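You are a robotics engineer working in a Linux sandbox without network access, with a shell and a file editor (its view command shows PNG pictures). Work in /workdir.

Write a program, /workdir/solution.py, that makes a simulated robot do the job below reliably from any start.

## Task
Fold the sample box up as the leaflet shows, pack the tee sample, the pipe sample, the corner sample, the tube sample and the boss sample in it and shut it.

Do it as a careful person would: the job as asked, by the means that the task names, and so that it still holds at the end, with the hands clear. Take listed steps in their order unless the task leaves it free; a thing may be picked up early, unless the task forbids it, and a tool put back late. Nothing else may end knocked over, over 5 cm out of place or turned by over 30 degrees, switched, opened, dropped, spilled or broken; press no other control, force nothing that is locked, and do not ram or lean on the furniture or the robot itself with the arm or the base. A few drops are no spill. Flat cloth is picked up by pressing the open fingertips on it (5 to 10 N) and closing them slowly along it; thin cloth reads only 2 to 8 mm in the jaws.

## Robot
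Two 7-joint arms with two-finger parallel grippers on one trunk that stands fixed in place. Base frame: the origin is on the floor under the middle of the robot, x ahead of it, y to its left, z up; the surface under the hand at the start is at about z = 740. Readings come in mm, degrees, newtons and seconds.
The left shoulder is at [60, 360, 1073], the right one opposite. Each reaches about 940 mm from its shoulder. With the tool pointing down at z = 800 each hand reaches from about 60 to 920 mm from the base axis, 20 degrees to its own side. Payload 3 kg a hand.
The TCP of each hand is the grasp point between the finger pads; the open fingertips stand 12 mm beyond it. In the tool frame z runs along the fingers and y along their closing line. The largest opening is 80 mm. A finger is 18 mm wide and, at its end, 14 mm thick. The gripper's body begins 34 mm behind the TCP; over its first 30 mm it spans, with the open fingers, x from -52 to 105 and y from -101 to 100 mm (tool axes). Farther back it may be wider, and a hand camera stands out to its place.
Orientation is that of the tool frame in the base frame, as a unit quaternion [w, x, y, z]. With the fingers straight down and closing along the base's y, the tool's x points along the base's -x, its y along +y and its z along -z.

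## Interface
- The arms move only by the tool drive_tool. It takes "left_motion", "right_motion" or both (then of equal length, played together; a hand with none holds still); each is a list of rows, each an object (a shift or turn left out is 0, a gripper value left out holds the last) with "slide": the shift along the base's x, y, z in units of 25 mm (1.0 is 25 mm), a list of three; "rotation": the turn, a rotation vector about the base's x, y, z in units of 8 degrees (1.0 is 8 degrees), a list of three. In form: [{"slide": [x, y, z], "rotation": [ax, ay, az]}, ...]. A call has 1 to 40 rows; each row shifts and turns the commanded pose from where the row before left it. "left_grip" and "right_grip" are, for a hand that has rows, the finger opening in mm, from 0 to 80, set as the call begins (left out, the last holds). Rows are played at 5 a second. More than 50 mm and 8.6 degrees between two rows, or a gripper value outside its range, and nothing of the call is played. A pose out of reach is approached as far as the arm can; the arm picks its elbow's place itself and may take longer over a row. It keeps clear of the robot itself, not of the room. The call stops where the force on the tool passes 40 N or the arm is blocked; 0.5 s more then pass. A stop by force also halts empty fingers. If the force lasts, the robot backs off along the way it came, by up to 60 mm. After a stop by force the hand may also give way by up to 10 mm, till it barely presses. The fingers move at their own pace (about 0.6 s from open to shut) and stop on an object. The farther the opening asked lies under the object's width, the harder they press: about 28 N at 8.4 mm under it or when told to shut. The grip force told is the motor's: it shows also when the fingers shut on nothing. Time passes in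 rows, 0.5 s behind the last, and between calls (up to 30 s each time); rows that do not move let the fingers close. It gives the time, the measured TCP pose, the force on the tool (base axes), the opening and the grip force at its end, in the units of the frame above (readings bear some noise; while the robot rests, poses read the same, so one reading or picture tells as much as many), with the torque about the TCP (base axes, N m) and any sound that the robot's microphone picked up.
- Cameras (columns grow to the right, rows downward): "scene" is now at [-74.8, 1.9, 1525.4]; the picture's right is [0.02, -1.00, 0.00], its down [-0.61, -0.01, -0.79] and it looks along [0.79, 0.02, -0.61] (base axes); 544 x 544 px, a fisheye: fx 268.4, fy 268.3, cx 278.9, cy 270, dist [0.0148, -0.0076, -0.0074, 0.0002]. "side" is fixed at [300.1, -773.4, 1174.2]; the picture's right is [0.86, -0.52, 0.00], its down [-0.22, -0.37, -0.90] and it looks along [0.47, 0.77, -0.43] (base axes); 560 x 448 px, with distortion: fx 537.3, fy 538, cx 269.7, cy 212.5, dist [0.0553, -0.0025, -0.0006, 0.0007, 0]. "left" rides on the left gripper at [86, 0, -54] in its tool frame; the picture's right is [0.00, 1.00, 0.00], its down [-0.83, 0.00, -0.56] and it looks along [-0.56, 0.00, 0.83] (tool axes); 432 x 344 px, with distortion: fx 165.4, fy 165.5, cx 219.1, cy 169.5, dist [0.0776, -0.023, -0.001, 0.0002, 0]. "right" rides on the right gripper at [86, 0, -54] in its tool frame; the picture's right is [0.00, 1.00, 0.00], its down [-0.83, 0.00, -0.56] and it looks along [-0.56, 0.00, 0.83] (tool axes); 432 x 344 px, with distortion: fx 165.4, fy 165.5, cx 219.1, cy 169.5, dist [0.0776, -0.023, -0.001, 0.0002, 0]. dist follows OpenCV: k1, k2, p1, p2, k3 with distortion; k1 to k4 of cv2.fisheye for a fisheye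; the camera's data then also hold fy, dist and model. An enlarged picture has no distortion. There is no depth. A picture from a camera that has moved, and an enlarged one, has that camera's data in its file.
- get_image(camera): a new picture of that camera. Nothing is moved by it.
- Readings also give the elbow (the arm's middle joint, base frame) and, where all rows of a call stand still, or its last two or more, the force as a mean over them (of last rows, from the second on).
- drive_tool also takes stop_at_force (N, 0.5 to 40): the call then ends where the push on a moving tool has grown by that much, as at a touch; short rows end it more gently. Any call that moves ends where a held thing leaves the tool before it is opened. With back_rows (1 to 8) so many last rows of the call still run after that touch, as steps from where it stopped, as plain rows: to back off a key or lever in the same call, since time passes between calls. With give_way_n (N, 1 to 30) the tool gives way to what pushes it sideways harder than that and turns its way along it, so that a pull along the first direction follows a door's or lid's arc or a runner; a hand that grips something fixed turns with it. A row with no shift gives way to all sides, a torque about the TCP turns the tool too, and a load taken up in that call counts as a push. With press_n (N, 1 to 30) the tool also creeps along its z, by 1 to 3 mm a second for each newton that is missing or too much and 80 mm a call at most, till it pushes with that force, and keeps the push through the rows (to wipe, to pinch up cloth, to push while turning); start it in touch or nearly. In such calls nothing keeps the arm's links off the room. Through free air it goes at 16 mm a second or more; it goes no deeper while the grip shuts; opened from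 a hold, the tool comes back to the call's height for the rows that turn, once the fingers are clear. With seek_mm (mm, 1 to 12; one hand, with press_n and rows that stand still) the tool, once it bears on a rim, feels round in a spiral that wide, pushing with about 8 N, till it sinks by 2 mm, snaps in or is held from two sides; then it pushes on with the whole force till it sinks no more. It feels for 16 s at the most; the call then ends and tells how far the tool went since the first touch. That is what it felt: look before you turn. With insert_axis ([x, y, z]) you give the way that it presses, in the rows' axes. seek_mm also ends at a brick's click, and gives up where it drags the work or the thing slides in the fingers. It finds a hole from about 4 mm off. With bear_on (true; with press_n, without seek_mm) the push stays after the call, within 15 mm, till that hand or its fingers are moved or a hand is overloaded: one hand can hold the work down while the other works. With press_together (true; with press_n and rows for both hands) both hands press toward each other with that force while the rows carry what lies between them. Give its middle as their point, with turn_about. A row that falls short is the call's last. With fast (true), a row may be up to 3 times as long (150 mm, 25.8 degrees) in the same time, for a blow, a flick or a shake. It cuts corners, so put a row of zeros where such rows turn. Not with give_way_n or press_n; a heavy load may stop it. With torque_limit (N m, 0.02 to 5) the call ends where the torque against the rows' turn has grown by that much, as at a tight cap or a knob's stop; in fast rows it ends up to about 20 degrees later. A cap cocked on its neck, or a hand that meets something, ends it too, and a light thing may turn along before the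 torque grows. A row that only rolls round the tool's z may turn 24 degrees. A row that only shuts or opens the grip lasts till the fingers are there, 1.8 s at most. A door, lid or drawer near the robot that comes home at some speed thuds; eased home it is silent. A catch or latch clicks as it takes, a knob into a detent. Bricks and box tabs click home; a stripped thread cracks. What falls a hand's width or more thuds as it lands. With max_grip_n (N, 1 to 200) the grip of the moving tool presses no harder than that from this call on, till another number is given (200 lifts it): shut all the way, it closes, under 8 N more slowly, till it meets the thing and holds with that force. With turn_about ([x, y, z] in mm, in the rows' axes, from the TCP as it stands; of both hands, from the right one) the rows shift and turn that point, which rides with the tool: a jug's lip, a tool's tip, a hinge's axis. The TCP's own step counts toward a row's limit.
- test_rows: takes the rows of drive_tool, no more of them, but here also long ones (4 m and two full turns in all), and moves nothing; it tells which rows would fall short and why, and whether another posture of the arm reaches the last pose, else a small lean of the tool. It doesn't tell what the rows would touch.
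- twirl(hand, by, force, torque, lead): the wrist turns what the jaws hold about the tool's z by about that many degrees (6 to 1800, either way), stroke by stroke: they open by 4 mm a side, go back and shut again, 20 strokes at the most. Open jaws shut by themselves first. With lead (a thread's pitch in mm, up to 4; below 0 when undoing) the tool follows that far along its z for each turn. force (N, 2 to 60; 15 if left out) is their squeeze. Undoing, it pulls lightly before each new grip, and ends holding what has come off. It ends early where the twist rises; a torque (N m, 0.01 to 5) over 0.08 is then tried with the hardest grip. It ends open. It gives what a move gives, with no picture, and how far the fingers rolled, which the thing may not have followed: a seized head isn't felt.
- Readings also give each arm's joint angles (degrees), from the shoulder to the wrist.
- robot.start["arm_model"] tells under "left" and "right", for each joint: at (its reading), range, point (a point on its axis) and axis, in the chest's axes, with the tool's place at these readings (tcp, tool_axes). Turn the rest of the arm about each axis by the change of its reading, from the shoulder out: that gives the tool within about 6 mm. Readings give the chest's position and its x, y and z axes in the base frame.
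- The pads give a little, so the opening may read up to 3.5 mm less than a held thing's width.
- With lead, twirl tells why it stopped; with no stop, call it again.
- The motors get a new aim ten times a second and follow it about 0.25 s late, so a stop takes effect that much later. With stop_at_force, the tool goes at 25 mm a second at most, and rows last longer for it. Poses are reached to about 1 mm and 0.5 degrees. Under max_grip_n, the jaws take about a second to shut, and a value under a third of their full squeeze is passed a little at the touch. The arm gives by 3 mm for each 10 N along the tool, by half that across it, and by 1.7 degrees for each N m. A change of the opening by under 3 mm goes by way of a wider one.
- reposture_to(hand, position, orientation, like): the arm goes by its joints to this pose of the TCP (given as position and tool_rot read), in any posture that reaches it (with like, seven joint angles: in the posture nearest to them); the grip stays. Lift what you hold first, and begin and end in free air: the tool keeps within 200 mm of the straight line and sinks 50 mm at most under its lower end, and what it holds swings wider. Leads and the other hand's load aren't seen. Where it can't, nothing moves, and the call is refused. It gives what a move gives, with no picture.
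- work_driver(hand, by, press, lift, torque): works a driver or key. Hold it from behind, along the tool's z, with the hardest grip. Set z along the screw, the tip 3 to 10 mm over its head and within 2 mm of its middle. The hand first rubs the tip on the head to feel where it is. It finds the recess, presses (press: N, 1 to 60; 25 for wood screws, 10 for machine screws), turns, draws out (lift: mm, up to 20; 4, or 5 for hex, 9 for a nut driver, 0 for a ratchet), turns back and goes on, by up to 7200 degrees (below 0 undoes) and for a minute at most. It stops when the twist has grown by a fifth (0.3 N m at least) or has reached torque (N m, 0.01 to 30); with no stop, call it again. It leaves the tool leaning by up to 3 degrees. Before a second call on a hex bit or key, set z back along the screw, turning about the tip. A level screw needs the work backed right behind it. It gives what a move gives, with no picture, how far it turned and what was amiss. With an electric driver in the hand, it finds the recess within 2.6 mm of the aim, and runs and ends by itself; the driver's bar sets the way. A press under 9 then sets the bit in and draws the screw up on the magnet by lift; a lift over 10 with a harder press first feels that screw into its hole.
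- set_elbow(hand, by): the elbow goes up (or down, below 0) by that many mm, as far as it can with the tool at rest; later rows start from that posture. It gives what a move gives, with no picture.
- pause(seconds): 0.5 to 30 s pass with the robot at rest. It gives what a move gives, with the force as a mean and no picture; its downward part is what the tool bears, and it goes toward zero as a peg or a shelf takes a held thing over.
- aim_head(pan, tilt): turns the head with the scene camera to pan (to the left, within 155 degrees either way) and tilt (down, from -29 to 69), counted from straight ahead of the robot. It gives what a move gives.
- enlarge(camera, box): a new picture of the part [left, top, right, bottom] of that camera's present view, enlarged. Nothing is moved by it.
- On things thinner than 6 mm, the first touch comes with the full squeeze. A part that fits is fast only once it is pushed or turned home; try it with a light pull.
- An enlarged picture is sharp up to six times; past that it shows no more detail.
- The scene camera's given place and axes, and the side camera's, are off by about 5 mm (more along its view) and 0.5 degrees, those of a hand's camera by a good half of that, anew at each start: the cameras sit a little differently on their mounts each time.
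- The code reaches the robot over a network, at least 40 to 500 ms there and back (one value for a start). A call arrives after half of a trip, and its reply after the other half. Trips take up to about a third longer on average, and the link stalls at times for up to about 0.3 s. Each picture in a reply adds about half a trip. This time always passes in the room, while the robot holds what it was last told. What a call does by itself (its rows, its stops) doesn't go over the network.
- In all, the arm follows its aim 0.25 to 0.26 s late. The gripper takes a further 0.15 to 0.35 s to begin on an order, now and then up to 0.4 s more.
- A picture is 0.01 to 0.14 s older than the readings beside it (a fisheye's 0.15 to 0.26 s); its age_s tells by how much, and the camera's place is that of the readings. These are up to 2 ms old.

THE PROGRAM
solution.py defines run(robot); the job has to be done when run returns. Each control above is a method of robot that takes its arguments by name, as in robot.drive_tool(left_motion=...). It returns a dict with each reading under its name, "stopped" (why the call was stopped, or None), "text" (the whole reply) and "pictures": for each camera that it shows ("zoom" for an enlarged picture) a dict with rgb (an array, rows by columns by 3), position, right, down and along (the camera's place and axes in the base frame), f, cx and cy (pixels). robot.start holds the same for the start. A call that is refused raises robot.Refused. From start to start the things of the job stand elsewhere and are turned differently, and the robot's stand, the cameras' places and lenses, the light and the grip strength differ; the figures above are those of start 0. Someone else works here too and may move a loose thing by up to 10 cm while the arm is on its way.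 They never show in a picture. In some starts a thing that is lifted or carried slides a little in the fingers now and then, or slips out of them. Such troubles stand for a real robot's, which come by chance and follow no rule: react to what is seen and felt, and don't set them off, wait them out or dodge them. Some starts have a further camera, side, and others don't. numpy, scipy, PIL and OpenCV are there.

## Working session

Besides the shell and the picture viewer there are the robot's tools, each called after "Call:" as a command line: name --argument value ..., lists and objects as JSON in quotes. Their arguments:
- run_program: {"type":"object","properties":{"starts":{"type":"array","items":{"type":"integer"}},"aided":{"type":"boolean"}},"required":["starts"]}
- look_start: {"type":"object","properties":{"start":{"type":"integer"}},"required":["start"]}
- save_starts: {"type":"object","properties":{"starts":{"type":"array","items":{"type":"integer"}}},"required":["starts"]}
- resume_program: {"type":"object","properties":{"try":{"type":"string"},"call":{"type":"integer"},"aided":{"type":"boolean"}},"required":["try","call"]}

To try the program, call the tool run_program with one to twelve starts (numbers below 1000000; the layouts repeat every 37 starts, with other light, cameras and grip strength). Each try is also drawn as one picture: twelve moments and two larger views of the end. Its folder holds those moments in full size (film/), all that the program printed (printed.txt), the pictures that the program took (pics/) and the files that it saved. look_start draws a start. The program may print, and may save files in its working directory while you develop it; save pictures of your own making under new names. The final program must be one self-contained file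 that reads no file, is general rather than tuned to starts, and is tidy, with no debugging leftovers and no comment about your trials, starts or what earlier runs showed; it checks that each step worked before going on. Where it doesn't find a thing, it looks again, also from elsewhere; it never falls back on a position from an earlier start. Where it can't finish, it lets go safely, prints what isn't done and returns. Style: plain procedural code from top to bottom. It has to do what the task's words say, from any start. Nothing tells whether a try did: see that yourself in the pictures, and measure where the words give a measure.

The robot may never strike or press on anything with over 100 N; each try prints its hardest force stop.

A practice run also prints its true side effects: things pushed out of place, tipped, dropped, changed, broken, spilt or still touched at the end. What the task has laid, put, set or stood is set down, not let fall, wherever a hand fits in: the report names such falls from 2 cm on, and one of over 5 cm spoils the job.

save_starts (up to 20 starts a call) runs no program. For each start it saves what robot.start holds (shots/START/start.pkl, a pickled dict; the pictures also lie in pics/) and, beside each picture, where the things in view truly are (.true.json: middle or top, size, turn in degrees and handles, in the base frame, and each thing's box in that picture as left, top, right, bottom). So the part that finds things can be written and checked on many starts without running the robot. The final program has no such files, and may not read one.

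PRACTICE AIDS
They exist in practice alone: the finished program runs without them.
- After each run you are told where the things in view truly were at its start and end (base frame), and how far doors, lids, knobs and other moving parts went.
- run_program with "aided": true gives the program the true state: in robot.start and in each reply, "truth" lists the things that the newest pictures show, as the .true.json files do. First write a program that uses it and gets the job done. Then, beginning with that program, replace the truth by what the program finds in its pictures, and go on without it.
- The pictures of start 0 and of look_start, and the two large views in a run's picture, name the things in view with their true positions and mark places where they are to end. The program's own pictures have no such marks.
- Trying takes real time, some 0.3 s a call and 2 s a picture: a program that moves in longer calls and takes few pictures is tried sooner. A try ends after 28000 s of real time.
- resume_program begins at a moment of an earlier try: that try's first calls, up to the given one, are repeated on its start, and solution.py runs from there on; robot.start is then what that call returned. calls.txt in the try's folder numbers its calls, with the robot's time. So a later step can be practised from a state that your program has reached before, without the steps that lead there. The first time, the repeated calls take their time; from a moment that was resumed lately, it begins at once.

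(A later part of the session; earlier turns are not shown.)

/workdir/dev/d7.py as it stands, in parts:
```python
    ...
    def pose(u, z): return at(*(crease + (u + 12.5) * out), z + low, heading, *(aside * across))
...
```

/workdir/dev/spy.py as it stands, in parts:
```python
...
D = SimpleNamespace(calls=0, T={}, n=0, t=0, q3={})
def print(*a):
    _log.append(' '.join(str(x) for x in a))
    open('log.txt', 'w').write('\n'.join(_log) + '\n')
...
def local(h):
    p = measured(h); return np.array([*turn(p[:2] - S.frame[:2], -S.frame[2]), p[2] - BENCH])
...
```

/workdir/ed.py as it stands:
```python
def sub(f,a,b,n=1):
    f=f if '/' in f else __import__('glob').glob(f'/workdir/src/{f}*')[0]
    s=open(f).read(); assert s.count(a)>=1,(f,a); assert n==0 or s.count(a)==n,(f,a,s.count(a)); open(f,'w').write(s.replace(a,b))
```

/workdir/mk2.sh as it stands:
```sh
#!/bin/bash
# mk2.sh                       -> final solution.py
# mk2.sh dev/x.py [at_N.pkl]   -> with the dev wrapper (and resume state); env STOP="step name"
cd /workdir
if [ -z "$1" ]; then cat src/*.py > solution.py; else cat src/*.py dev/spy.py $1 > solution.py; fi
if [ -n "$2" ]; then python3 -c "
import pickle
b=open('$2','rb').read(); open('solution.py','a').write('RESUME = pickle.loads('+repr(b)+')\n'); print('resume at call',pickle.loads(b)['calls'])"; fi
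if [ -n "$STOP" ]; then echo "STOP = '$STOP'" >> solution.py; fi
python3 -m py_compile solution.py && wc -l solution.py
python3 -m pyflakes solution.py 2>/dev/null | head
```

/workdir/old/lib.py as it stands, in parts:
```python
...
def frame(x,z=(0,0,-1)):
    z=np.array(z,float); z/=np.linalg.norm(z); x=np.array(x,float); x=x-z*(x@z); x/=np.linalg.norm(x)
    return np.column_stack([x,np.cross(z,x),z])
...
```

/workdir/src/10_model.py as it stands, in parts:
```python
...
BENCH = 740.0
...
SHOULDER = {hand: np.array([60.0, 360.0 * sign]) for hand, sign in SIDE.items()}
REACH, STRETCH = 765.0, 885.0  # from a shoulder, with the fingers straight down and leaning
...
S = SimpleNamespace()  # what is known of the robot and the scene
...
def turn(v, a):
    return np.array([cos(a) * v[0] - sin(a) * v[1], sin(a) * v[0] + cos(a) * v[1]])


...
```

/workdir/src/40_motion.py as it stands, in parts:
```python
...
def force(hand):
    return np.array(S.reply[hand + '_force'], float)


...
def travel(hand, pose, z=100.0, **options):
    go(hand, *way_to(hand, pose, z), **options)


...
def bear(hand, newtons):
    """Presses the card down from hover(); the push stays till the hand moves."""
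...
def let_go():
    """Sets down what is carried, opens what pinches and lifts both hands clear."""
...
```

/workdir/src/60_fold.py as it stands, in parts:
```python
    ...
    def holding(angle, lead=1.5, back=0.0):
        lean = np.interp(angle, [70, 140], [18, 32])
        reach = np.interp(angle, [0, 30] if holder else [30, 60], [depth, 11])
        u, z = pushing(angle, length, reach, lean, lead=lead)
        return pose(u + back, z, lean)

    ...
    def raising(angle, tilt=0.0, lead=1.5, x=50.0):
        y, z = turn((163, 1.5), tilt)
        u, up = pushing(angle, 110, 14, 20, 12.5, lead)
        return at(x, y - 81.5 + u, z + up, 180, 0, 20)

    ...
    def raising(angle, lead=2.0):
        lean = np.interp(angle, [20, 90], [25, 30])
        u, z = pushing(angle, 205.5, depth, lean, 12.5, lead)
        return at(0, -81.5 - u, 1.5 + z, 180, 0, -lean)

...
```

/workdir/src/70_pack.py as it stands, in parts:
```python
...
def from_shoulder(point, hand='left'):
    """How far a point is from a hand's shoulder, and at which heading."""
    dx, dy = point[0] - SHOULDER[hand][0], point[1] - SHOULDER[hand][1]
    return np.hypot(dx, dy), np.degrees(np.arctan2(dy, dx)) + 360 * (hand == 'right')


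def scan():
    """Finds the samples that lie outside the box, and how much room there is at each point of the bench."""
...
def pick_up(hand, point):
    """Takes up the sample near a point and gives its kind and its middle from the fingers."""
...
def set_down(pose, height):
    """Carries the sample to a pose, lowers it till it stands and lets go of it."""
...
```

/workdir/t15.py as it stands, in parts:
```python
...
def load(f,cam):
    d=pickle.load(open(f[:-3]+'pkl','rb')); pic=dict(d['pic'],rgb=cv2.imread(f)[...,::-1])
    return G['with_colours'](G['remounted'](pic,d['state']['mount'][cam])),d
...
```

```bash
cd /workdir; for s in 32 12 23; do echo == $s; sed -n '/## folding the first/,$p' runs/066_start$s/log.txt | grep -v 'box \[\|repost' | cut -c1-120 | sed 's/  */ /g' | sort -s -k1,3; done
```

```text
== 32
 [40] stopped in row 20 (right hand): the force on the tool passed its limit at 40 N (the readings are from after the 
 a-10 z-2 s0: u1.3 z0.5 F14,3 H28 b4.0 u0.3 z7.8 F11,0 H28
 a-10 z-2 s0: u1.2 z0.5 F15,6 H27 b4.0 u-0.0 z7.3 F10,0 H28
 a-10 z-2 s0: u1.2 z0.8 F15,3 H30 b4.0 u-0.0 z8.3 F12,-1 H29
 a0 z-2 s0: u0.7 z0.2 F10,2 H26 b4.0 u-0.3 z8.5 F9,-1 H28
 a0 z-2 s0: u0.8 z0.2 F15,6 H27 b4.0 u0.1 z8.0 F13,-1 H27
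 a0 z-2 s0: u0.7 z0.3 F11,6 H26 b4.0 u-0.5 z8.7 F9,-2 H28
 a0 z-2 s1: u0.8 z0.5 F13,4 H26 b4.0 u-0.1 z8.6 F11,-1 H27
 a0 z-2 s1: u0.8 z0.2 F17,3 H27 b4.0 u-0.7 z9.0 F14,-1 H27
 a0 z-2 s1: u1.9 z0.3 F17,6 H28 b4.0 u0.2 z8.5 F14,0 H29
 a14 z-2 s0: u0.6 z1.0 F12,5 H28 b4.0 u-0.7 z9.3 F10,-1 H28
 a14 z-2 s0: u0.1 z0.5 F13,6 H28 b4.0 u-0.6 z9.2 F11,-2 H27
 a14 z-2 s0: u1.2 z0.8 F13,4 H27 b4.0 u-0.6 z9.0 F11,-1 H27
## folding the first side up call 17 t=32
Not done: dev stop, and the steps after it.
folding the first side up: stopped in row 20 (right hand): the force on the tool passed its limit at 40 N (the readings 
t=556
== 12
 [186] stopped in row 4 (right hand): the force on the tool passed its limit at 40 N (the readings are from after the 
 [84] drive_tool left [-56. -16. 117. 151. 34. 12. 35.]
 [85] drive_tool left [-85. -48. 154. 123. 53. 3. 31.]
 [90] stopped in row 18 (right hand): the force on the tool passed its limit at 40 N (the readings are from after the 
 a-10 z-2 s0: LANDSTOP u-4.8 z0.6 F2,5 H28 b7.6 u-6.5 z6.5 F8,-2 H28
 a-10 z-2 s0: u0.3 z0.8 F13,2 H26 b4.0 u-0.9 z7.3 F10,-2 H27
 a-10 z-2 s0: u1.6 z0.8 F19,6 H28 b4.0 u0.4 z8.0 F15,0 H29
 a0 z-2 s0: u2.3 z0.3 F16,6 H28 b4.0 u0.9 z9.1 F13,-0 H29
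 a0 z-2 s0: u1.4 z0.4 F12,3 H28 b4.0 u0.6 z7.8 F10,0 H28
 a0 z-2 s0: u1.7 z0.4 F13,3 H27 b4.0 u0.8 z9.1 F10,-1 H27
 a0 z-2 s1: u2.5 z0.3 F17,5 H30 b4.0 u1.6 z8.7 F13,-1 H30
 a0 z-2 s1: u0.8 z0.3 F16,6 H27 b4.0 u-0.5 z8.0 F12,-2 H27
 a0 z-2 s1: u3.5 z0.2 F15,2 H30 b4.0 u2.3 z7.3 F14,-2 H31
 a14 z-2 s0: u2.1 z0.9 F17,2 H28 b4.0 u0.6 z9.5 F18,2 H29
 a14 z-2 s0: u0.7 z0.7 F9,3 H28 b4.3 u-0.1 z9.4 F8,-2 H27
 a14 z-2 s0: u1.8 z0.7 F13,2 H26 b4.0 u0.6 z9.4 F10,-1 H27
## folding the first side up call 67 t=151
Not done: dev stop, and the steps after it.
folding the first side up: stopped in row 18 (right hand): the force on the tool passed its limit at 40 N (the readings 
t=784
== 23
 [204] stopped in row 2 (left hand): the arm was blocked (hand on something outside); the commanded pose is now the me
 [240] stopped in row 4 (right hand): the force on the tool passed its limit at 40 N (the readings are from after the 
 [256] stopped in row 3 (left hand): the arm was blocked (hand on something outside); the commanded pose is now the me
 [276] stopped in row 4 (right hand): the force on the tool passed its limit at 40 N (the readings are from after the 
 a-10 z-2 s0: TROUBLE u4.5 z0.6 F1,3 H2 STOPstopped in row 2
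 a-10 z-2 s0: u-3.2 z0.6 F3,5 H27 b7.1 TROUBLE u-4.4 z0.6 F1,0 H3 STOPstopped in row 3
 a-10 z-2 s0: u2.1 z0.6 F13,3 H27 b4.0 u-0.1 z8.8 F10,-1 H28
 a0 z-2 s0: u0.1 z0.2 F12,3 H28 b4.0 u-0.6 z8.8 F8,-1 H28
 a0 z-2 s0: u-0.0 z0.4 F9,4 H26 b4.5 u-1.2 z7.7 F11,-2 H27
 a0 z-2 s0: TROUBLE u3.5 z0.4 F-1,3 H1 STOPstopped in row 4
 a0 z-2 s1: u1.4 z0.3 F14,4 H27 b4.0 u0.3 z8.7 F12,-2 H27
 a0 z-2 s1: LANDSTOP u-3.6 z0.3 F3,2 H25 b7.2 u-4.9 z7.8 F9,-0 H26
 a0 z-2 s1: u2.1 z0.1 F12,5 H29 b4.0 u0.7 z9.0 F12,0 H30
 a14 z-2 s0: u0.8 z0.7 F13,2 H28 b4.0 u-0.1 z8.5 F9,-1 H28
 a14 z-2 s0: u0.4 z0.8 F9,5 H25 b4.5 u-0.9 z8.8 F9,-1 H26
 a14 z-2 s0: u1.1 z0.8 F13,5 H28 b4.0 u0.2 z8.4 F11,-0 H28
## folding the first side up call 100 t=201
Not done: dev stop, and the steps after it.
t=709
```

```bash
cd /workdir; python3 - <<'E'
from ed import sub
sub('60',"""    angles = [*range(95, min(last, 130), 5), *range(130, last, 2), last]
    go(hand, *[holding(angle) for angle in angles], mm=14, hold=dwell)
""","""    go(hand, *[holding(angle) for angle in [*range(95, last, 5), last]], mm=14, hold=dwell)
""")
sub('60',"aside=0.0, holder=None, dwell=25):","aside=0.0, holder=None, dwell=25, slide=0.0):")
sub('60',"""else it is lifted a little already.
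    \"\"\"""","""else it is lifted a little already.
    Fingers that slide toward the crease at the end press the card down rather than drag it along.
    \"\"\"""")
sub('60',"[depth, 11])\n","[depth, 11]) + np.interp(angle, [125, 150], [0, slide])\n")
sub('60',"180, 150, -8, holder='right')","180, 150, -8, holder='right', slide=14)")
sub('60',"180, 148, -8)","180, 148, -8, slide=14)")
sub('60',"42.9, 180, 0, 44)","42.9, 180, 14, 44)")
sub('60',"bear('left', 29)","bear('left', 26)")
E
cat dev/d1.py > dev/d8.py; cat >> dev/d8.py <<'E'
TRACE = set()
_go = go
def both():
    return ' '.join(f'{h[0]}{local(h).round()} F{force(h).round()}' for h in ('left', 'right'))
def go(hand, *path, **kw):
    try: _go(hand, *path, **kw)
    finally:
        if D.split and kw.get('hold') == 25: print('  dwelt', both())
D.split = False
_fold = fold_over
def fold_over(*a, **kw):
    D.split = a[3] > 50
    try: _fold(*a, **kw)
    finally: D.split = False
_until2 = until
def until(done, act, what, tries=4):
    if what == 'making room':
        scan()
        p = min(S.loose, key=lambda p: from_shoulder(p, 'right')[0])
        if from_shoulder(p, 'right')[0] < 850:
            x, y, room = S.room
            d = from_shoulder(p, 'right')[0]
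            ok = (np.abs(from_shoulder((x, y), 'right')[0] - d - 18) < 6) & (room > 42) & (y > -200)
            best = np.where(ok, y, np.inf).argmin(); spot = np.array([x.flat[best], y.flat[best]])
            print('dev: put', p, 'to', spot, from_shoulder(spot)[0], from_shoulder(spot, 'right')[0])
            if from_shoulder(spot)[0] > 870:
                try:
                    _, off = pick_up('right', p); pose = S.carried
                    sw = from_shoulder(spot, 'right')[1] - from_shoulder(pose, 'right')[1]
                    set_down(np.array([*(spot - turn(off, pose[3] + sw)), pose[2], pose[3] + sw, *turn(pose[4:], sw)]), pose[2] - BENCH + 38)
                except Trouble as e: print('dev:', e); let_go()
    _until2(done, act, what, tries)
E
STOP='turning the back ears in' ./mk2.sh dev/d8.py; python3 mock.py 3; awk 'length>120' src/*.py
python3 - <<'E'
import pickle,numpy as np
L=pickle.load(open('/workdir/layouts.pkl','rb'))
for n in (1,7,19,22,34,21,18,5,9,12,31,32): l=L[n]; print(n,round(l['edge']),np.round(l['box']),round(l['yaw']),min((round(np.hypot(p[0]-60,p[1]+360)),tuple(np.round(p))) for p in l['samples']))
E
```

```text
1330 solution.py
mock time 10
## turning the back ears in call 163 t=115
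Not done: dev stop, and the steps after it.
t=117

        reach = np.interp(angle, [0, 30] if holder else [30, 60], [depth, 11]) + np.interp(angle, [125, 150], [0, slide])
    travel('right', raising(first, -8) + [*turn((0, -50), S.frame[2]), 0, 0, 0, 0], 160 if flat else 250, grip=0, hold=1)
1 352 [ 530. -255.] -150 (571, (np.float64(421.0), np.float64(83.0)))
7 508 [ 716. -190.] 160 (740, (np.float64(683.0), np.float64(40.0)))
19 454 [ 682. -243.] -174 (592, (np.float64(512.0), np.float64(22.0)))
22 442 [ 687. -266.] 155 (578, (np.float64(528.0), np.float64(-20.0)))
34 397 [ 615. -236.] 178 (637, (np.float64(477.0), np.float64(121.0)))
21 400 [ 646. -227.] 168 (627, (np.float64(499.0), np.float64(87.0)))
18 394 [ 605. -190.] -176 (660, (np.float64(447.0), np.float64(175.0)))
5 400 [ 588. -163.] 149 (559, (np.float64(441.0), np.float64(49.0)))
9 397 [ 546. -191.] -162 (652, (np.float64(535.0), np.float64(87.0)))
12 412 [ 548. -118.] -177 (681, (np.float64(503.0), np.float64(157.0)))
31 415 [ 551. -154.] -173 (650, (np.float64(486.0), np.float64(131.0)))
32 403 [544. -64.] -162 (782, (np.float64(519.0), np.float64(273.0)))
```

```bash
cd /workdir; python3 - <<'E'
from ed import sub
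sub('60',"""        reach = np.interp(angle, [0, 30] if holder else [30, 60], [depth, 11]) + np.interp(angle, [125, 150], [0, slide])
""","""        reach = np.interp(angle, ([0, 30] if holder else [30, 60]) + [125, 150], [depth, 11, 11, 11 + slide])
""")
sub('60',"""    travel('right', raising(first, -8) + [*turn((0, -50), S.frame[2]), 0, 0, 0, 0], 160 if flat else 250, grip=0, hold=1)
""","""    behind = raising(first, -8) + [*turn((0, -50), S.frame[2]), 0, 0, 0, 0]
    travel('right', behind, 160 if flat else 250, grip=0, hold=1)
""")
sub('dev/d8.py',"p = min(S.loose, key=lambda p: from_shoulder(p, 'right')[0])","p = max(S.loose, key=lambda p: from_shoulder(p)[0] - 1000 * (from_shoulder(p, 'right')[0] > 835))")
sub('dev/d8.py',"[0] > 870:","[0] > 850:")
E
STOP='turning the back ears in' ./mk2.sh dev/d8.py; python3 mock.py 3; grep dev: /tmp/mock/log.txt
```

```text
1331 solution.py
mock time 11
## turning the back ears in call 163 t=115
Not done: dev stop, and the steps after it.
t=117

dev: put [623.5 234. ] to [753.5 116. ] 735.1722587258037 841.1410404920211
```

Call:
run_program --starts '[7,1,21,22,12,32]' --aided true

```text
start 7: the program ran to its end; ended at 403 s after 184 calls; force stops 0; side effects: none; picture: runs/067_start7/film.png
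truly, at the start (base frame, mm): sample box middle [716.0, -190.0, 741.0], turned 160.0 degrees; tee sample middle [683.0, 40.0, 755.0], turned -8.0 degrees; sample box inside top [715.0, -192.0, 743.0], turned 160.0 degrees; pipe sample middle [817.0, 3.0, 755.0], turned -165.0 degrees; corner sample middle [828.0, 136.0, 755.0], turned 167.0 degrees; tube sample middle [630.0, 150.0, 755.0], turned 68.0 degrees; boss sample middle [741.0, 129.0, 754.0], turned 73.0 degrees; sample box right back ear middle [570.0, -251.0, 741.0], turned to 0.0 degrees (shut 90.0, open 0.0); sample box right side middle [605.0, -151.0, 741.0], turned to 0.0 degrees (shut 90.0, open 0.0); sample box right front ear middle [642.0, -50.0, 741.0], turned to -0.0 degrees (shut 90.0, open 0.0); sample box right lid wing middle [544.0, -354.0, 741.0], turned to 0.0 degrees (shut 90.0, open 0.0); sample box back wall middle [680.0, -291.0, 741.0], turned to -0.0 degrees (shut 90.0, open 0.0); sample box inner wall middle [771.0, -35.0, 741.0], turned to -0.0 degrees (shut 90.0, open 0.0); sample box wall top middle [762.0, -62.0, 741.0], turned to -0.0 degrees (shut 90.0, open 0.0); sample box lid middle [645.0, -387.0, 741.0], turned to 0.0 degrees (shut 90.0, open 0.0); sample box front wall middle [752.0, -89.0, 741.0], turned to -0.0 degrees (shut 90.0, open 0.0)
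truly, at the end (base frame, mm): sample box middle [600.0, -110.0, 742.0], turned 180.0 degrees; tee sample middle [728.0, 326.0, 755.0], turned 90.0 degrees; sample box inside top [600.0, -112.0, 743.0], turned 180.0 degrees; pipe sample middle [797.0, 274.0, 755.0], turned -146.0 degrees; corner sample middle [556.0, 276.0, 755.0], turned 174.0 degrees; tube sample middle [598.0, 347.0, 755.0], turned 90.0 degrees; boss sample middle [651.0, 274.0, 754.0], turned 90.0 degrees; sample box left side middle [694.0, -110.0, 767.0], turned to 82.5 degrees (shut 90.0, open 0.0); sample box right side middle [504.0, -110.0, 767.0], turned to 80.4 degrees (shut 90.0, open 0.0); sample box back wall middle [600.0, -217.0, 742.0], turned to -0.0 degrees (shut 90.0, open 0.0); sample box right back ear middle [503.0, -217.0, 767.0], turned to -0.9 degrees (shut 90.0, open 0.0); sample box left back ear middle [697.0, -217.0, 766.0], turned to -4.6 degrees (shut 90.0, open 0.0); sample box front wall middle [600.0, -3.0, 742.0], turned to 0.1 degrees (shut 90.0, open 0.0); sample box right front ear middle [503.0, -3.0, 767.0], turned to -0.9 degrees (shut 90.0, open 0.0); sample box left front ear middle [697.0, -3.0, 766.0], turned to -4.7 degrees (shut 90.0, open 0.0); sample box inner wall middle [600.0, 54.0, 742.0], turned to 0.0 degrees (shut 90.0, open 0.0)
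truly, parts that move: sample box right back ear turns from 90 (shut) to 0 (open) degrees: 0 at the start, -8.9 to 0.3 on the way, -0.9 at the end; sample box right side turns from 90 (shut) to 0 (open) degrees: 0 at the start, 0 to 138.9 on the way, 80.4 at the end; sample box right front ear turns from 90 (shut) to 0 (open) degrees: -0 at the start, -8.9 to -0 on the way, -0.9 at the end; sample box right lid wing turns from 90 (shut) to 0 (open) degrees: 0 at the start, 0 to 0.1 on the way, 0.1 at the end; sample box back wall turns from 90 (shut) to 0 (open) degrees: -0 at the start, -0.1 to 0.1 on the way, -0 at the end; sample box inner wall turns from 90 (shut) to 0 (open) degrees: -0 at the start, -0 to -0 on the way, 0 at the end; sample box wall top turns from 90 (shut) to 0 (open) degrees: -0 at the start, -0 to -0 on the way, 0 at the end; sample box lid turns from 90 (shut) to 0 (open) degrees: 0 at the start, 0 to 0.1 on the way, 0 at the end

start 1: the program ran to its end; ended at 386 s after 172 calls; force stops 0; side effects: none; picture: runs/067_start1/film.png
truly, at the start (base frame, mm): sample box middle [530.0, -255.0, 741.0], turned -150.0 degrees; tee sample middle [543.0, 31.0, 755.0], turned 95.0 degrees; sample box inside top [530.0, -257.0, 743.0], turned -150.0 degrees; pipe sample middle [542.0, 239.0, 755.0], turned -90.0 degrees; corner sample middle [421.0, 83.0, 755.0], turned 9.0 degrees; tube sample middle [744.0, -72.0, 755.0], turned -19.0 degrees; boss sample middle [622.0, 95.0, 754.0], turned 119.0 degrees; sample box back wall middle [583.0, -348.0, 741.0], turned to -0.0 degrees (shut 90.0, open 0.0); sample box right back ear middle [481.0, -406.0, 741.0], turned to 0.0 degrees (shut 90.0, open 0.0); sample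 box lid middle [633.0, -437.0, 741.0], turned to 0.0 degrees (shut 90.0, open 0.0); sample box right side middle [428.0, -313.0, 741.0], turned to 0.0 degrees (shut 90.0, open 0.0); sample box right lid wing middle [542.0, -492.0, 741.0], turned to 0.0 degrees (shut 90.0, open 0.0); sample box left back ear middle [684.0, -290.0, 741.0], turned to 0.0 degrees (shut 90.0, open 0.0); sample box left lid wing middle [728.0, -387.0, 741.0], turned to 0.0 degrees (shut 90.0, open 0.0); sample box left side middle [631.0, -197.0, 741.0], turned to 0.0 degrees (shut 90.0, open 0.0); sample box lid flap middle [682.0, -521.0, 741.0], turned to 0.0 degrees (shut 90.0, open 0.0)
truly, at the end (base frame, mm): sample box middle [451.0, -110.0, 742.0], turned 179.0 degrees; tee sample middle [671.0, 133.0, 755.0], turned 90.0 degrees; sample box inside top [451.0, -112.0, 743.0], turned 179.0 degrees; pipe sample middle [758.0, 115.0, 755.0], turned -138.0 degrees; corner sample middle [672.0, 212.0, 755.0], turned 90.0 degrees; tube sample middle [694.0, -19.0, 755.0], turned -19.0 degrees; boss sample middle [697.0, 59.0, 754.0], turned -180.0 degrees; sample box right side middle [355.0, -109.0, 767.0], turned to 80.8 degrees (shut 90.0, open 0.0); sample box left side middle [546.0, -111.0, 767.0], turned to 81.9 degrees (shut 90.0, open 0.0); sample box back wall middle [450.0, -217.0, 742.0], turned to -0.0 degrees (shut 90.0, open 0.0); sample box right back ear middle [354.0, -216.0, 767.0], turned to -0.8 degrees (shut 90.0, open 0.0); sample box left back ear middle [545.0, -218.0, 767.0], turned to -0.9 degrees (shut 90.0, open 0.0); sample box front wall middle [452.0, -3.0, 742.0], turned to 0.1 degrees (shut 90.0, open 0.0); sample box right front ear middle [356.0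, -2.0, 767.0], turned to -0.8 degrees (shut 90.0, open 0.0); sample box left front ear middle [548.0, -4.0, 767.0], turned to -0.9 degrees (shut 90.0, open 0.0); sample box wall top middle [453.0, 26.0, 742.0], turned to 0.0 degrees (shut 90.0, open 0.0)
truly, parts that move: sample box back wall turns from 90 (shut) to 0 (open) degrees: -0 at the start, -0.4 to 0.1 on the way, -0 at the end; sample box right back ear turns from 90 (shut) to 0 (open) degrees: 0 at the start, -10.1 to 0.1 on the way, -0.8 at the end; sample box lid turns from 90 (shut) to 0 (open) degrees: 0 at the start, 0 to 0.2 on the way, 0 at the end; sample box right side turns from 90 (shut) to 0 (open) degrees: 0 at the start, 0 to 139.5 on the way, 80.8 at the end; sample box right lid wing turns from 90 (shut) to 0 (open) degrees: 0 at the start, 0 to 0.1 on the way, 0.1 at the end; sample box left back ear turns from 90 (shut) to 0 (open) degrees: 0 at the start, -13.8 to 0.2 on the way, -0.9 at the end; sample box left lid wing turns from 90 (shut) to 0 (open) degrees: 0 at the start, 0 to 0 on the way, 0 at the end; sample box left side turns from 90 (shut) to 0 (open) degrees: 0 at the start, 0 to 141.3 on the way, 81.9 at the end

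start 21: the program ran to its end; ended at 361 s after 155 calls; force stops 0; side effects: none; picture: runs/067_start21/film.png
truly, at the start (base frame, mm): sample box middle [646.0, -227.0, 741.0], turned 168.0 degrees; tee sample middle [794.0, 65.0, 755.0], turned 122.0 degrees; sample box inside top [646.0, -229.0, 743.0], turned 168.0 degrees; pipe sample middle [499.0, 87.0, 755.0], turned -149.0 degrees; corner sample middle [716.0, 203.0, 755.0], turned 94.0 degrees; tube sample middle [694.0, 47.0, 755.0], turned -105.0 degrees; boss sample middle [469.0, 158.0, 754.0], turned -179.0 degrees; sample box right back ear middle [509.0, -307.0, 741.0], turned to 0.0 degrees (shut 90.0, open 0.0); sample box right side middle [531.0, -203.0, 741.0], turned to 0.0 degrees (shut 90.0, open 0.0); sample box back wall middle [624.0, -332.0, 741.0], turned to -0.0 degrees (shut 90.0, open 0.0); sample box right lid wing middle [498.0, -413.0, 741.0], turned to 0.0 degrees (shut 90.0, open 0.0); sample box right front ear middle [554.0, -98.0, 741.0], turned to -0.0 degrees (shut 90.0, open 0.0); sample box lid middle [603.0, -432.0, 741.0], turned to 0.0 degrees (shut 90.0, open 0.0); sample box inner wall middle [680.0, -66.0, 741.0], turned to -0.0 degrees (shut 90.0, open 0.0); sample box front wall middle [668.0, -122.0, 741.0], turned to -0.0 degrees (shut 90.0, open 0.0); sample box left back ear middle [738.0, -356.0, 741.0], turned to 0.0 degrees (shut 90.0, open 0.0)
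truly, at the end (base frame, mm): sample box middle [501.0, -111.0, 741.0], turned 180.0 degrees; tee sample middle [741.0, 129.0, 755.0], turned 146.0 degrees; sample box inside top [501.0, -112.0, 743.0], turned 180.0 degrees; pipe sample middle [720.0, 30.0, 755.0], turned -179.0 degrees; corner sample middle [716.0, 203.0, 755.0], turned 94.0 degrees; tube sample middle [553.0, 273.0, 755.0], turned -90.0 degrees; boss sample middle [478.0, 274.0, 754.0], turned -179.0 degrees; sample box left side middle [597.0, -111.0, 767.0], turned to 81.6 degrees (shut 90.0, open 0.0); sample box right side middle [407.0, -110.0, 767.0], turned to 83.0 degrees (shut 90.0, open 0.0); sample box back wall middle [501.0, -218.0, 742.0], turned to 0.0 degrees (shut 90.0, open 0.0); sample box left back ear middle [597.0, -218.0, 767.0], turned to -0.9 degrees (shut 90.0, open 0.0); sample box right back ear middle [403.0, -217.0, 766.0], turned to -6.5 degrees (shut 90.0, open 0.0); sample box front wall middle [502.0, -3.0, 742.0], turned to 0.1 degrees (shut 90.0, open 0.0); sample box left front ear middle [597.0, -4.0, 767.0], turned to -0.9 degrees (shut 90.0, open 0.0); sample box right front ear middle [404.0, -3.0, 766.0], turned to -6.5 degrees (shut 90.0, open 0.0); sample box wall top middle [502.0, 25.0, 742.0], turned to -0.0 degrees (shut 90.0, open 0.0)
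truly, parts that move: sample box right back ear turns from 90 (shut) to 0 (open) degrees: 0 at the start, -19 to 0.1 on the way, -6.5 at the end; sample box right side turns from 90 (shut) to 0 (open) degrees: 0 at the start, 0 to 143.1 on the way, 83 at the end; sample box back wall turns from 90 (shut) to 0 (open) degrees: -0 at the start, -0.4 to 0.1 on the way, 0 at the end; sample box right lid wing turns from 90 (shut) to 0 (open) degrees: 0 at the start, 0 to 0 on the way, 0 at the end; sample box right front ear turns from 90 (shut) to 0 (open) degrees: -0 at the start, -19.1 to -0 on the way, -6.5 at the end; sample box lid turns from 90 (shut) to 0 (open) degrees: 0 at the start, 0 to 0.2 on the way, -0 at the end; sample box inner wall turns from 90 (shut) to 0 (open) degrees: -0 at the start, -0 to -0 on the way, -0 at the end; sample box front wall turns from 90 (shut) to 0 (open) degrees: -0 at the start, -0 to 0.3 on the way, 0.1 at the end

start 22: the program ran to its end; ended at 342 s after 173 calls; force stops 0; side effects: none; picture: runs/067_start22/film.png
truly, at the start (base frame, mm): sample box middle [687.0, -266.0, 741.0], turned 155.0 degrees; tee sample middle [645.0, 32.0, 755.0], turned 86.0 degrees; sample box inside top [686.0, -268.0, 743.0], turned 155.0 degrees; pipe sample middle [745.0, 98.0, 755.0], turned 160.0 degrees; corner sample middle [749.0, -17.0, 755.0], turned 95.0 degrees; tube sample middle [528.0, -20.0, 755.0], turned 83.0 degrees; boss sample middle [828.0, 70.0, 754.0], turned 107.0 degrees; sample box right back ear middle [535.0, -313.0, 741.0], turned to 0.0 degrees (shut 90.0, open 0.0); sample box back wall middle [641.0, -363.0, 741.0], turned to -0.0 degrees (shut 90.0, open 0.0); sample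 box right side middle [581.0, -216.0, 741.0], turned to 0.0 degrees (shut 90.0, open 0.0); sample box right lid wing middle [500.0, -413.0, 741.0], turned to 0.0 degrees (shut 90.0, open 0.0); sample box lid middle [597.0, -456.0, 741.0], turned to 0.0 degrees (shut 90.0, open 0.0); sample box left back ear middle [747.0, -413.0, 741.0], turned to 0.0 degrees (shut 90.0, open 0.0); sample box left lid wing middle [692.0, -504.0, 741.0], turned to 0.0 degrees (shut 90.0, open 0.0); sample box left side middle [793.0, -316.0, 741.0], turned to 0.0 degrees (shut 90.0, open 0.0); sample box lid flap middle [556.0, -544.0, 741.0], turned to 0.0 degrees (shut 90.0, open 0.0)
truly, at the end (base frame, mm): sample box middle [550.0, -110.0, 741.0], turned 180.0 degrees; tee sample middle [632.0, 277.0, 755.0], turned 90.0 degrees; sample box inside top [550.0, -112.0, 743.0], turned 180.0 degrees; pipe sample middle [745.0, 98.0, 755.0], turned 160.0 degrees; corner sample middle [552.0, 275.0, 755.0], turned 116.0 degrees; tube sample middle [720.0, 279.0, 755.0], turned 90.0 degrees; boss sample middle [780.0, 211.0, 754.0], turned 116.0 degrees; sample box left side middle [645.0, -111.0, 767.0], turned to 82.3 degrees (shut 90.0, open 0.0); sample box right side middle [455.0, -110.0, 767.0], turned to 81.9 degrees (shut 90.0, open 0.0); sample box back wall middle [549.0, -218.0, 741.0], turned to -0.0 degrees (shut 90.0, open 0.0); sample box right back ear middle [453.0, -216.0, 767.0], turned to -0.6 degrees (shut 90.0, open 0.0); sample box left back ear middle [646.0, -218.0, 766.0], turned to -4.3 degrees (shut 90.0, open 0.0); sample box front wall middle [550.0, -3.0, 742.0], turned to 0.1 degrees (shut 90.0, open 0.0); sample box right front ear middle [455.0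, -2.0, 767.0], turned to -0.8 degrees (shut 90.0, open 0.0); sample box left front ear middle [648.0, -4.0, 766.0], turned to -4.3 degrees (shut 90.0, open 0.0); sample box wall top middle [551.0, 26.0, 742.0], turned to 0.0 degrees (shut 90.0, open 0.0)
truly, parts that move: sample box right back ear turns from 90 (shut) to 0 (open) degrees: 0 at the start, -14.8 to 0.2 on the way, -0.6 at the end; sample box back wall turns from 90 (shut) to 0 (open) degrees: -0 at the start, -0 to 0.1 on the way, -0 at the end; sample box right side turns from 90 (shut) to 0 (open) degrees: 0 at the start, 0 to 141.7 on the way, 81.9 at the end; sample box right lid wing turns from 90 (shut) to 0 (open) degrees: 0 at the start, 0 to 0 on the way, 0 at the end; sample box lid turns from 90 (shut) to 0 (open) degrees: 0 at the start, 0 to 0 on the way, 0 at the end; sample box left back ear turns from 90 (shut) to 0 (open) degrees: 0 at the start, -16.8 to 0.2 on the way, -4.3 at the end; sample box left lid wing turns from 90 (shut) to 0 (open) degrees: 0 at the start, 0 to 0.1 on the way, 0.1 at the end; sample box left side turns from 90 (shut) to 0 (open) degrees: 0 at the start, 0 to 142.3 on the way, 82.3 at the end

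start 12: the program ran to its end; ended at 484 s after 195 calls; force stops 0; side effects: none; picture: runs/067_start12/film.png
truly, at the start (base frame, mm): sample box middle [548.0, -118.0, 741.0], turned -177.0 degrees; tee sample middle [617.0, 182.0, 755.0], turned -72.0 degrees; sample box inside top [548.0, -119.0, 743.0], turned -177.0 degrees; pipe sample middle [503.0, 157.0, 755.0], turned 164.0 degrees; corner sample middle [608.0, 102.0, 755.0], turned 145.0 degrees; tube sample middle [712.0, 199.0, 755.0], turned 164.0 degrees; boss sample middle [488.0, 276.0, 754.0], turned -97.0 degrees; sample box front wall middle [542.0, -11.0, 741.0], turned to -0.0 degrees (shut 90.0, open 0.0); sample box back wall middle [554.0, -225.0, 741.0], turned to -0.0 degrees (shut 90.0, open 0.0); sample box right side middle [431.0, -125.0, 741.0], turned to 0.0 degrees (shut 90.0, open 0.0); sample box left side middle [665.0, -111.0, 741.0], turned to 0.0 degrees (shut 90.0, open 0.0); sample box wall top middle [540.0, 18.0, 741.0], turned to -0.0 degrees (shut 90.0, open 0.0); sample box right front ear middle [425.0, -17.0, 741.0], turned to -0.0 degrees (shut 90.0, open 0.0); sample box left front ear middle [659.0, -4.0, 741.0], turned to -0.0 degrees (shut 90.0, open 0.0); sample box inner wall middle [538.0, 47.0, 741.0], turned to -0.0 degrees (shut 90.0, open 0.0); sample box right back ear middle [438.0, -231.0, 741.0], turned to 0.0 degrees (shut 90.0, open 0.0)
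truly, at the end (base frame, mm): sample box middle [503.0, -111.0, 742.0], turned -180.0 degrees; tee sample middle [751.0, 93.0, 755.0], turned -90.0 degrees; sample box inside top [503.0, -112.0, 743.0], turned -180.0 degrees; pipe sample middle [571.0, 275.0, 755.0], turned 114.0 degrees; corner sample middle [667.0, 272.0, 755.0], turned -90.0 degrees; tube sample middle [712.0, 199.0, 755.0], turned 164.0 degrees; boss sample middle [488.0, 276.0, 754.0], turned -97.0 degrees; sample box left side middle [598.0, -111.0, 767.0], turned to 82.5 degrees (shut 90.0, open 0.0); sample box right side middle [408.0, -111.0, 767.0], turned to 82.8 degrees (shut 90.0, open 0.0); sample box back wall middle [503.0, -218.0, 742.0], turned to -0.0 degrees (shut 90.0, open 0.0); sample box left back ear middle [600.0, -217.0, 767.0], turned to -3.7 degrees (shut 90.0, open 0.0); sample box right back ear middle [405.0, -217.0, 766.0], turned to -5.8 degrees (shut 90.0, open 0.0); sample box front wall middle [503.0, -3.0, 742.0], turned to 0.1 degrees (shut 90.0, open 0.0); sample box left front ear middle [600.0, -3.0, 767.0], turned to -3.8 degrees (shut 90.0, open 0.0); sample box right front ear middle [405.0, -3.0, 766.0], turned to -5.8 degrees (shut 90.0, open 0.0); sample box wall top middle [503.0, 26.0, 742.0], turned to 0.0 degrees (shut 90.0, open 0.0)
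truly, parts that move: sample box front wall turns from 90 (shut) to 0 (open) degrees: -0 at the start, -0 to 0.1 on the way, 0.1 at the end; sample box back wall turns from 90 (shut) to 0 (open) degrees: -0 at the start, -0 to 0.1 on the way, -0 at the end; sample box right side turns from 90 (shut) to 0 (open) degrees: 0 at the start, 0 to 142.8 on the way, 82.8 at the end; sample box left side turns from 90 (shut) to 0 (open) degrees: 0 at the start, 0 to 141.9 on the way, 82.5 at the end; sample box wall top turns from 90 (shut) to 0 (open) degrees: -0 at the start, -0 to -0 on the way, 0 at the end; sample box right front ear turns from 90 (shut) to 0 (open) degrees: -0 at the start, -18.2 to -0 on the way, -5.8 at the end; sample box left front ear turns from 90 (shut) to 0 (open) degrees: -0 at the start, -15.8 to 0.1 on the way, -3.8 at the end; sample box inner wall turns from 90 (shut) to 0 (open) degrees: -0 at the start, -0 to -0 on the way, -0 at the end

start 32: the program ran to its end; ended at 193 s after 87 calls; force stops 0; side effects: none; picture: runs/067_start32/film.png
truly, at the start (base frame, mm): sample box middle [544.0, -64.0, 741.0], turned -162.0 degrees; tee sample middle [604.0, 287.0, 755.0], turned 51.0 degrees; sample box inside top [544.0, -66.0, 743.0], turned -162.0 degrees; pipe sample middle [519.0, 273.0, 755.0], turned -40.0 degrees; corner sample middle [717.0, 174.0, 755.0], turned -58.0 degrees; tube sample middle [704.0, 262.0, 755.0], turned 3.0 degrees; boss sample middle [795.0, 296.0, 754.0], turned 162.0 degrees; sample box back wall middle [578.0, -166.0, 741.0], turned to -0.0 degrees (shut 90.0, open 0.0); sample box right side middle [433.0, -101.0, 741.0], turned to 0.0 degrees (shut 90.0, open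 0.0); sample box right back ear middle [467.0, -202.0, 741.0], turned to 0.0 degrees (shut 90.0, open 0.0); sample box left side middle [655.0, -27.0, 741.0], turned to 0.0 degrees (shut 90.0, open 0.0); sample box left back ear middle [689.0, -129.0, 741.0], turned to 0.0 degrees (shut 90.0, open 0.0); sample box front wall middle [510.0, 38.0, 741.0], turned to -0.0 degrees (shut 90.0, open 0.0); sample box lid middle [610.0, -263.0, 741.0], turned to 0.0 degrees (shut 90.0, open 0.0); sample box wall top middle [501.0, 65.0, 741.0], turned to -0.0 degrees (shut 90.0, open 0.0); sample box right front ear middle [399.0, 1.0, 741.0], turned to -0.0 degrees (shut 90.0, open 0.0)
truly, at the end (base frame, mm): sample box middle [502.0, -110.0, 741.0], turned 180.0 degrees; tee sample middle [604.0, 287.0, 755.0], turned 51.0 degrees; sample box inside top [502.0, -111.0, 743.0], turned 180.0 degrees; pipe sample middle [519.0, 273.0, 755.0], turned -40.0 degrees; corner sample middle [717.0, 174.0, 755.0], turned -58.0 degrees; tube sample middle [704.0, 262.0, 755.0], turned 3.0 degrees; boss sample middle [795.0, 296.0, 754.0], turned 162.0 degrees; sample box left side middle [598.0, -110.0, 767.0], turned to 81.3 degrees (shut 90.0, open 0.0); sample box right side middle [407.0, -109.0, 767.0], turned to 82.1 degrees (shut 90.0, open 0.0); sample box back wall middle [502.0, -217.0, 741.0], turned to 0.0 degrees (shut 90.0, open 0.0); sample box left back ear middle [598.0, -217.0, 767.0], turned to -0.6 degrees (shut 90.0, open 0.0); sample box right back ear middle [405.0, -216.0, 767.0], turned to -3.6 degrees (shut 90.0, open 0.0); sample box front wall middle [503.0, -2.0, 742.0], turned to 0.0 degrees (shut 90.0, open 0.0); sample box left front ear middle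 [598.0, -2.0, 767.0], turned to -0.6 degrees (shut 90.0, open 0.0); sample box right front ear middle [406.0, -2.0, 767.0], turned to -3.7 degrees (shut 90.0, open 0.0); sample box wall top middle [503.0, 27.0, 742.0], turned to 0.0 degrees (shut 90.0, open 0.0)
truly, parts that move: sample box back wall turns from 90 (shut) to 0 (open) degrees: -0 at the start, -0 to 0.1 on the way, 0 at the end; sample box right side turns from 90 (shut) to 0 (open) degrees: 0 at the start, 0 to 142.1 on the way, 82.1 at the end; sample box right back ear turns from 90 (shut) to 0 (open) degrees: 0 at the start, -16.2 to 0.1 on the way, -3.6 at the end; sample box left side turns from 90 (shut) to 0 (open) degrees: 0 at the start, 0 to 140.5 on the way, 81.3 at the end; sample box left back ear turns from 90 (shut) to 0 (open) degrees: 0 at the start, -12.2 to 0.3 on the way, -0.6 at the end; sample box front wall turns from 90 (shut) to 0 (open) degrees: -0 at the start, -0 to -0 on the way, 0 at the end; sample box lid turns from 90 (shut) to 0 (open) degrees: 0 at the start, 0 to 0 on the way, -0 at the end; sample box wall top turns from 90 (shut) to 0 (open) degrees: -0 at the start, -0 to -0 on the way, 0 at the end
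```

```bash
cd /workdir; python3 b2.py 067 | sed 's/<dwelt l\[[^]]*\] //g; s/r\[[^]]*\] //g; s/  */ /g; s/<Not done.*//'; for s in 7 1; do echo == $s; sed -n '1,/## folding the first/p' runs/067_start$s/log.txt | cut -c1-150 | sed -n '4,14p'; done
```

```text
1 ns81 fs82 |blank: <dev: put [751.5 -74. ] to [ 803.5 -198. ] 929.6000484079161 760.9443146512102> <dev: the right jaws read 0.0 mm> |first side up: F[-2. 0. 10.] F[-4. 1. 24.]> |second side up: F[-5. 4. 26.] F[ 1. 1. 11.]> |back ears in: 
12 ns83 fs82 |blank: <dev: put [595.5 96. ] to [ 757.5 -198. ] 893.2358311218824 716.0658140143265> |first side up: F[-4. 1. 9.] F[-3. 3. 27.]> |second side up: F[-3. 3. 24.] F[-1. -2. 13.]> |back ears in: 
21 ns83 fs82 |blank: <dev: put [690.5 46. ] to [662.5 108. ] 653.0775221977863 762.9090705975385> |first side up: F[-3. 5. 10.] F[-2. -1. 24.]> |second side up: F[-4. 4. 25.] F[-0. -1. 12.]> |back ears in: 
22 ns82 fs82 |blank: <dev: put [735.5 -18. ] to [719.5 40. ] 733.0349582386914 771.323699882222> |first side up: F[-2. 2. 10.] F[-2. 0. 21.]> |second side up: F[-4. 4. 25.] F[ 0. -0. 12.]> |back ears in: 
32 ns82 fs81 |blank: <dev: put [593.5 282. ] to [801.5 50. ] 803.6928828849985 847.3029269393562> |first side up: F[-3. 3. 12.] F[-3. -1. 21.]> |second side up: F[-5. 3. 22.] F[-0. -2. 12.]> |back ears in: 
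7 ns80 fs82 |blank: <dev: put [725.5 130. ] to [783.5 64. ] 781.7085454310961 838.5870557073964> |room: <making room: the left jaws read 0.0 mm> |first side up: F[-1. -0. 9.] F[-1. -0. 20.]> |second side up: F[-5. 3. 25.] F[-0. -2. 12.]> |back ears in: 
== 7
   [15] reposture_to right [ -22.  -26.   -8.  154.   -4.   52. -117.]
   [17] scan pipe[828.   6.]e11 corner[810. 138.]e19 boss[726. 130.]e16 tee[672.  42.]e12 tube[624. 156.]e9 5
dev: put [725.5 130. ] to [783.5  64. ] 781.7085454310961 838.5870557073964
## making room call 17 t=34
   [20] scan pipe[828.   6.]e11 corner[810. 138.]e19 boss[726. 130.]e16 tee[672.  42.]e12 tube[624. 156.]e9 5
   [23] inspect pipe is pipe err [-2.8  1.3] -0 tilt 0
   [36] scan corner[810. 138.]e19 pipe[806. 282.]e12 boss[726. 130.]e16 tee[672.  42.]e12 tube[624. 156.]e9 5
   [42] inspect corner is corner err [-2.3 -0.6] -1 tilt 0
   [55] scan pipe[806. 282.]e12 boss[726. 130.]e16 tee[672.  42.]e12 tube[624. 156.]e9 corner[542. 276.]e14 5
   [58] inspect boss is boss err [-2.3  1.3] -0 tilt 0
   [71] scan pipe[806. 282.]e12 tee[672.  42.]e12 tube[624. 156.]e9 boss[636. 274.]e16 corner[540. 276.]e16 5
== 1
   [15] reposture_to right [ -20.  -26.  -10.  154.   -5.   51. -116.]
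   [17] scan tube[752. -74.]e8 boss[608.  92.]e15 tee[532.  28.]e12 pipe[544. 238.]e2 corner[412.  78.]e11 5
dev: put [751.5 -74. ] to [ 803.5 -198. ] 929.6000484079161 760.9443146512102
   [20] inspect tube is tube err [-1.2 -0.6] 1 tilt 0
dev: the right jaws read 0.0 mm
## making room call 25 t=48
   [28] scan tube[704. -22.]e10 boss[608.  92.]e15 tee[532.  28.]e12 pipe[542. 238.]e1 corner[412.  78.]e11 5
   [31] inspect boss is boss err [-1.9  1. ] 0 tilt 0
   [43] reposture_to left [ -24.  -25.   -6.  154.   -3.   51. -118.]
   [45] scan tube[702. -22.]e8 boss[682.  56.]e16 tee[532.  28.]e12 pipe[542. 238.]e1 corner[410.  78.]e13 5
   [48] inspect tee is tee err [-2.   1.6] -0 tilt 0
```

```bash
cd /workdir; sed -n '1,/## folding the first/p' runs/067_start12/log.txt | cut -c1-150 | sed -n '5,13p'; python3 - <<'E'
from ed import sub
sub('60',"180, 150, -8, holder='right', slide=14)","180, 154, -8, holder='right', slide=14)")
sub('60',"180, 148, -8, slide=14)","180, 151, -8, slide=14)")
E
cat dev/d1.py > dev/d9.py; cat >> dev/d9.py <<'E'
TRACE = set()
_until2 = until
def until(done, act, what, tries=4):
    global REACH
    if what == 'making room' and S.edge > 490 and S.box[1] < -250:
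        scan()
        p = min(S.loose, key=lambda p: from_shoulder(p, 'right')[0])
        for d in (805, 835, 855, 868):
            spot = SHOULDER['right'] + turn((d, 0), 20.5)
            REACH = 500.0 if d < 820 else 765.0
            try:
                _, off = pick_up('right', p); pose = S.carried
                sw = from_shoulder(spot, 'right')[1] - from_shoulder(pose, 'right')[1]
                set_down(np.array([*(spot - turn(off, pose[3] + sw)), pose[2], pose[3] + sw, *turn(pose[4:], sw)]), pose[2] - BENCH + 38)
                p = spot
                print('dev: put at', spot, np.hypot(*pose[4:]))
            except Trouble as e: print('dev:', e); let_go(); scan(); p = min(S.loose, key=lambda p: from_shoulder(p, 'right')[0])
        REACH = 765.0
    _until2(done, act, what, tries)
E
./mk2.sh dev/d9.py; python3 mock.py 3
```

```text
   [17] scan tube[708. 200.]e5 corner[596.  96.]e14 tee[608. 180.]e10 pipe[498. 156.]e6 boss[476. 272.]e13 5
dev: put [595.5  96. ] to [ 757.5 -198. ] 893.2358311218824 716.0658140143265
   [20] inspect corner is corner err [-0.1 -1. ] -1 tilt 0
## making room call 30 t=72
   [33] scan corner[ 748. -194.]e12 tube[708. 202.]e5 tee[608. 180.]e10 pipe[504. 158.]e1 boss[476. 272.]e13 5
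   [36] inspect corner is corner err [-1.2 -0.3] -0 tilt 0
   [49] scan corner[ 756. -320.]e15 tube[708. 200.]e5 tee[608. 180.]e10 pipe[504. 158.]e1 boss[476. 272.]e13 5
   [55] inspect corner is corner err [-2.3 -0.2] 0 tilt 0
   [67] reposture_to right [ -20.  -25.  -10.  153.   -6.   52. -116.]
1317 solution.py
mock time 22
   [462] shut True ns=81 fs=82 nbe=90 fbe=90 nfe=90 ffe=90 f=90 r=79 i=100 f=57 fw=94 nw=93 b=88 l=90 || 
The box is folded, packed and shut.
t=350
```

```bash
cd /workdir; python3 - <<'E'
from ed import sub
sub('70',"""    leaning = left > REACH + 40
    if left > max(STRETCH - 35, right):
        hand, cost = 'right', distance
        allowed = np.abs(from_shoulder((x, y), hand)[0] - right + 50) < 50
    else:
        hand, cost = 'left', y + 0.3 * np.abs(distance - 500 - 240 * leaning)
        allowed""","""    if left > max(STRETCH - 35, right):
        hand, leaning, cost = 'right', right > REACH + 40, distance
        own = from_shoulder((x, y), hand)[0]
        allowed = (own > 620) & (own < max(right, REACH - 10)) & (distance < STRETCH - 50)
    else:
        hand, leaning = 'left', left > REACH + 40
        cost = y + 0.3 * np.abs(distance - 500 - 240 * leaning)
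        allowed""")
E
sed -n '/^def move_aside/,/^def look_inside/p' src/70*; ./mk2.sh dev/d9.py; python3 mock.py 2
```

```text
def move_aside(point=None):
    """Stands a sample in easy reach of the left hand and clear of the folding; the right hand fetches far ones."""
    if point is None:
        point = in_turn([point for point in S.loose if in_the_way(*point)])
    x, y, room = S.room
    distance = from_shoulder((x, y))[0]
    left, right = (from_shoulder(point, hand)[0] for hand in SHOULDER)
    if left > max(STRETCH - 35, right):
        hand, leaning, cost = 'right', right > REACH + 40, distance
        own = from_shoulder((x, y), hand)[0]
        allowed = (own > 620) & (own < max(right, REACH - 10)) & (distance < STRETCH - 50)
    else:
        hand, leaning = 'left', left > REACH + 40
        cost = y + 0.3 * np.abs(distance - 500 - 240 * leaning)
        allowed = ~(in_the_way(x, y) | in_the_way(x - 18, y - 18)) & (distance < REACH - 25)
    cost = cost + 30 * np.maximum(0, 58 + 30 * leaning - room)
    best = np.where(allowed & (x > S.edge + 45), cost, np.inf).argmin()
    _, offset = pick_up(hand, point)
    spot, pose = np.array([x.flat[best], y.flat[best]]), S.carried
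    swing = from_shoulder(spot, hand)[1] - from_shoulder(pose, hand)[1]
    if hand == 'left' and not pose[4:].any():
        swing = wrap(90 - pose[3])
    pose = np.array([*(spot - turn(offset, pose[3] + swing)), pose[2], pose[3] + swing, *turn(pose[4:], swing)])
    set_down(pose, pose[2] - BENCH + 38)


def look_inside():
1318 solution.py
mock time 26
The box is folded, packed and shut.
t=350
```

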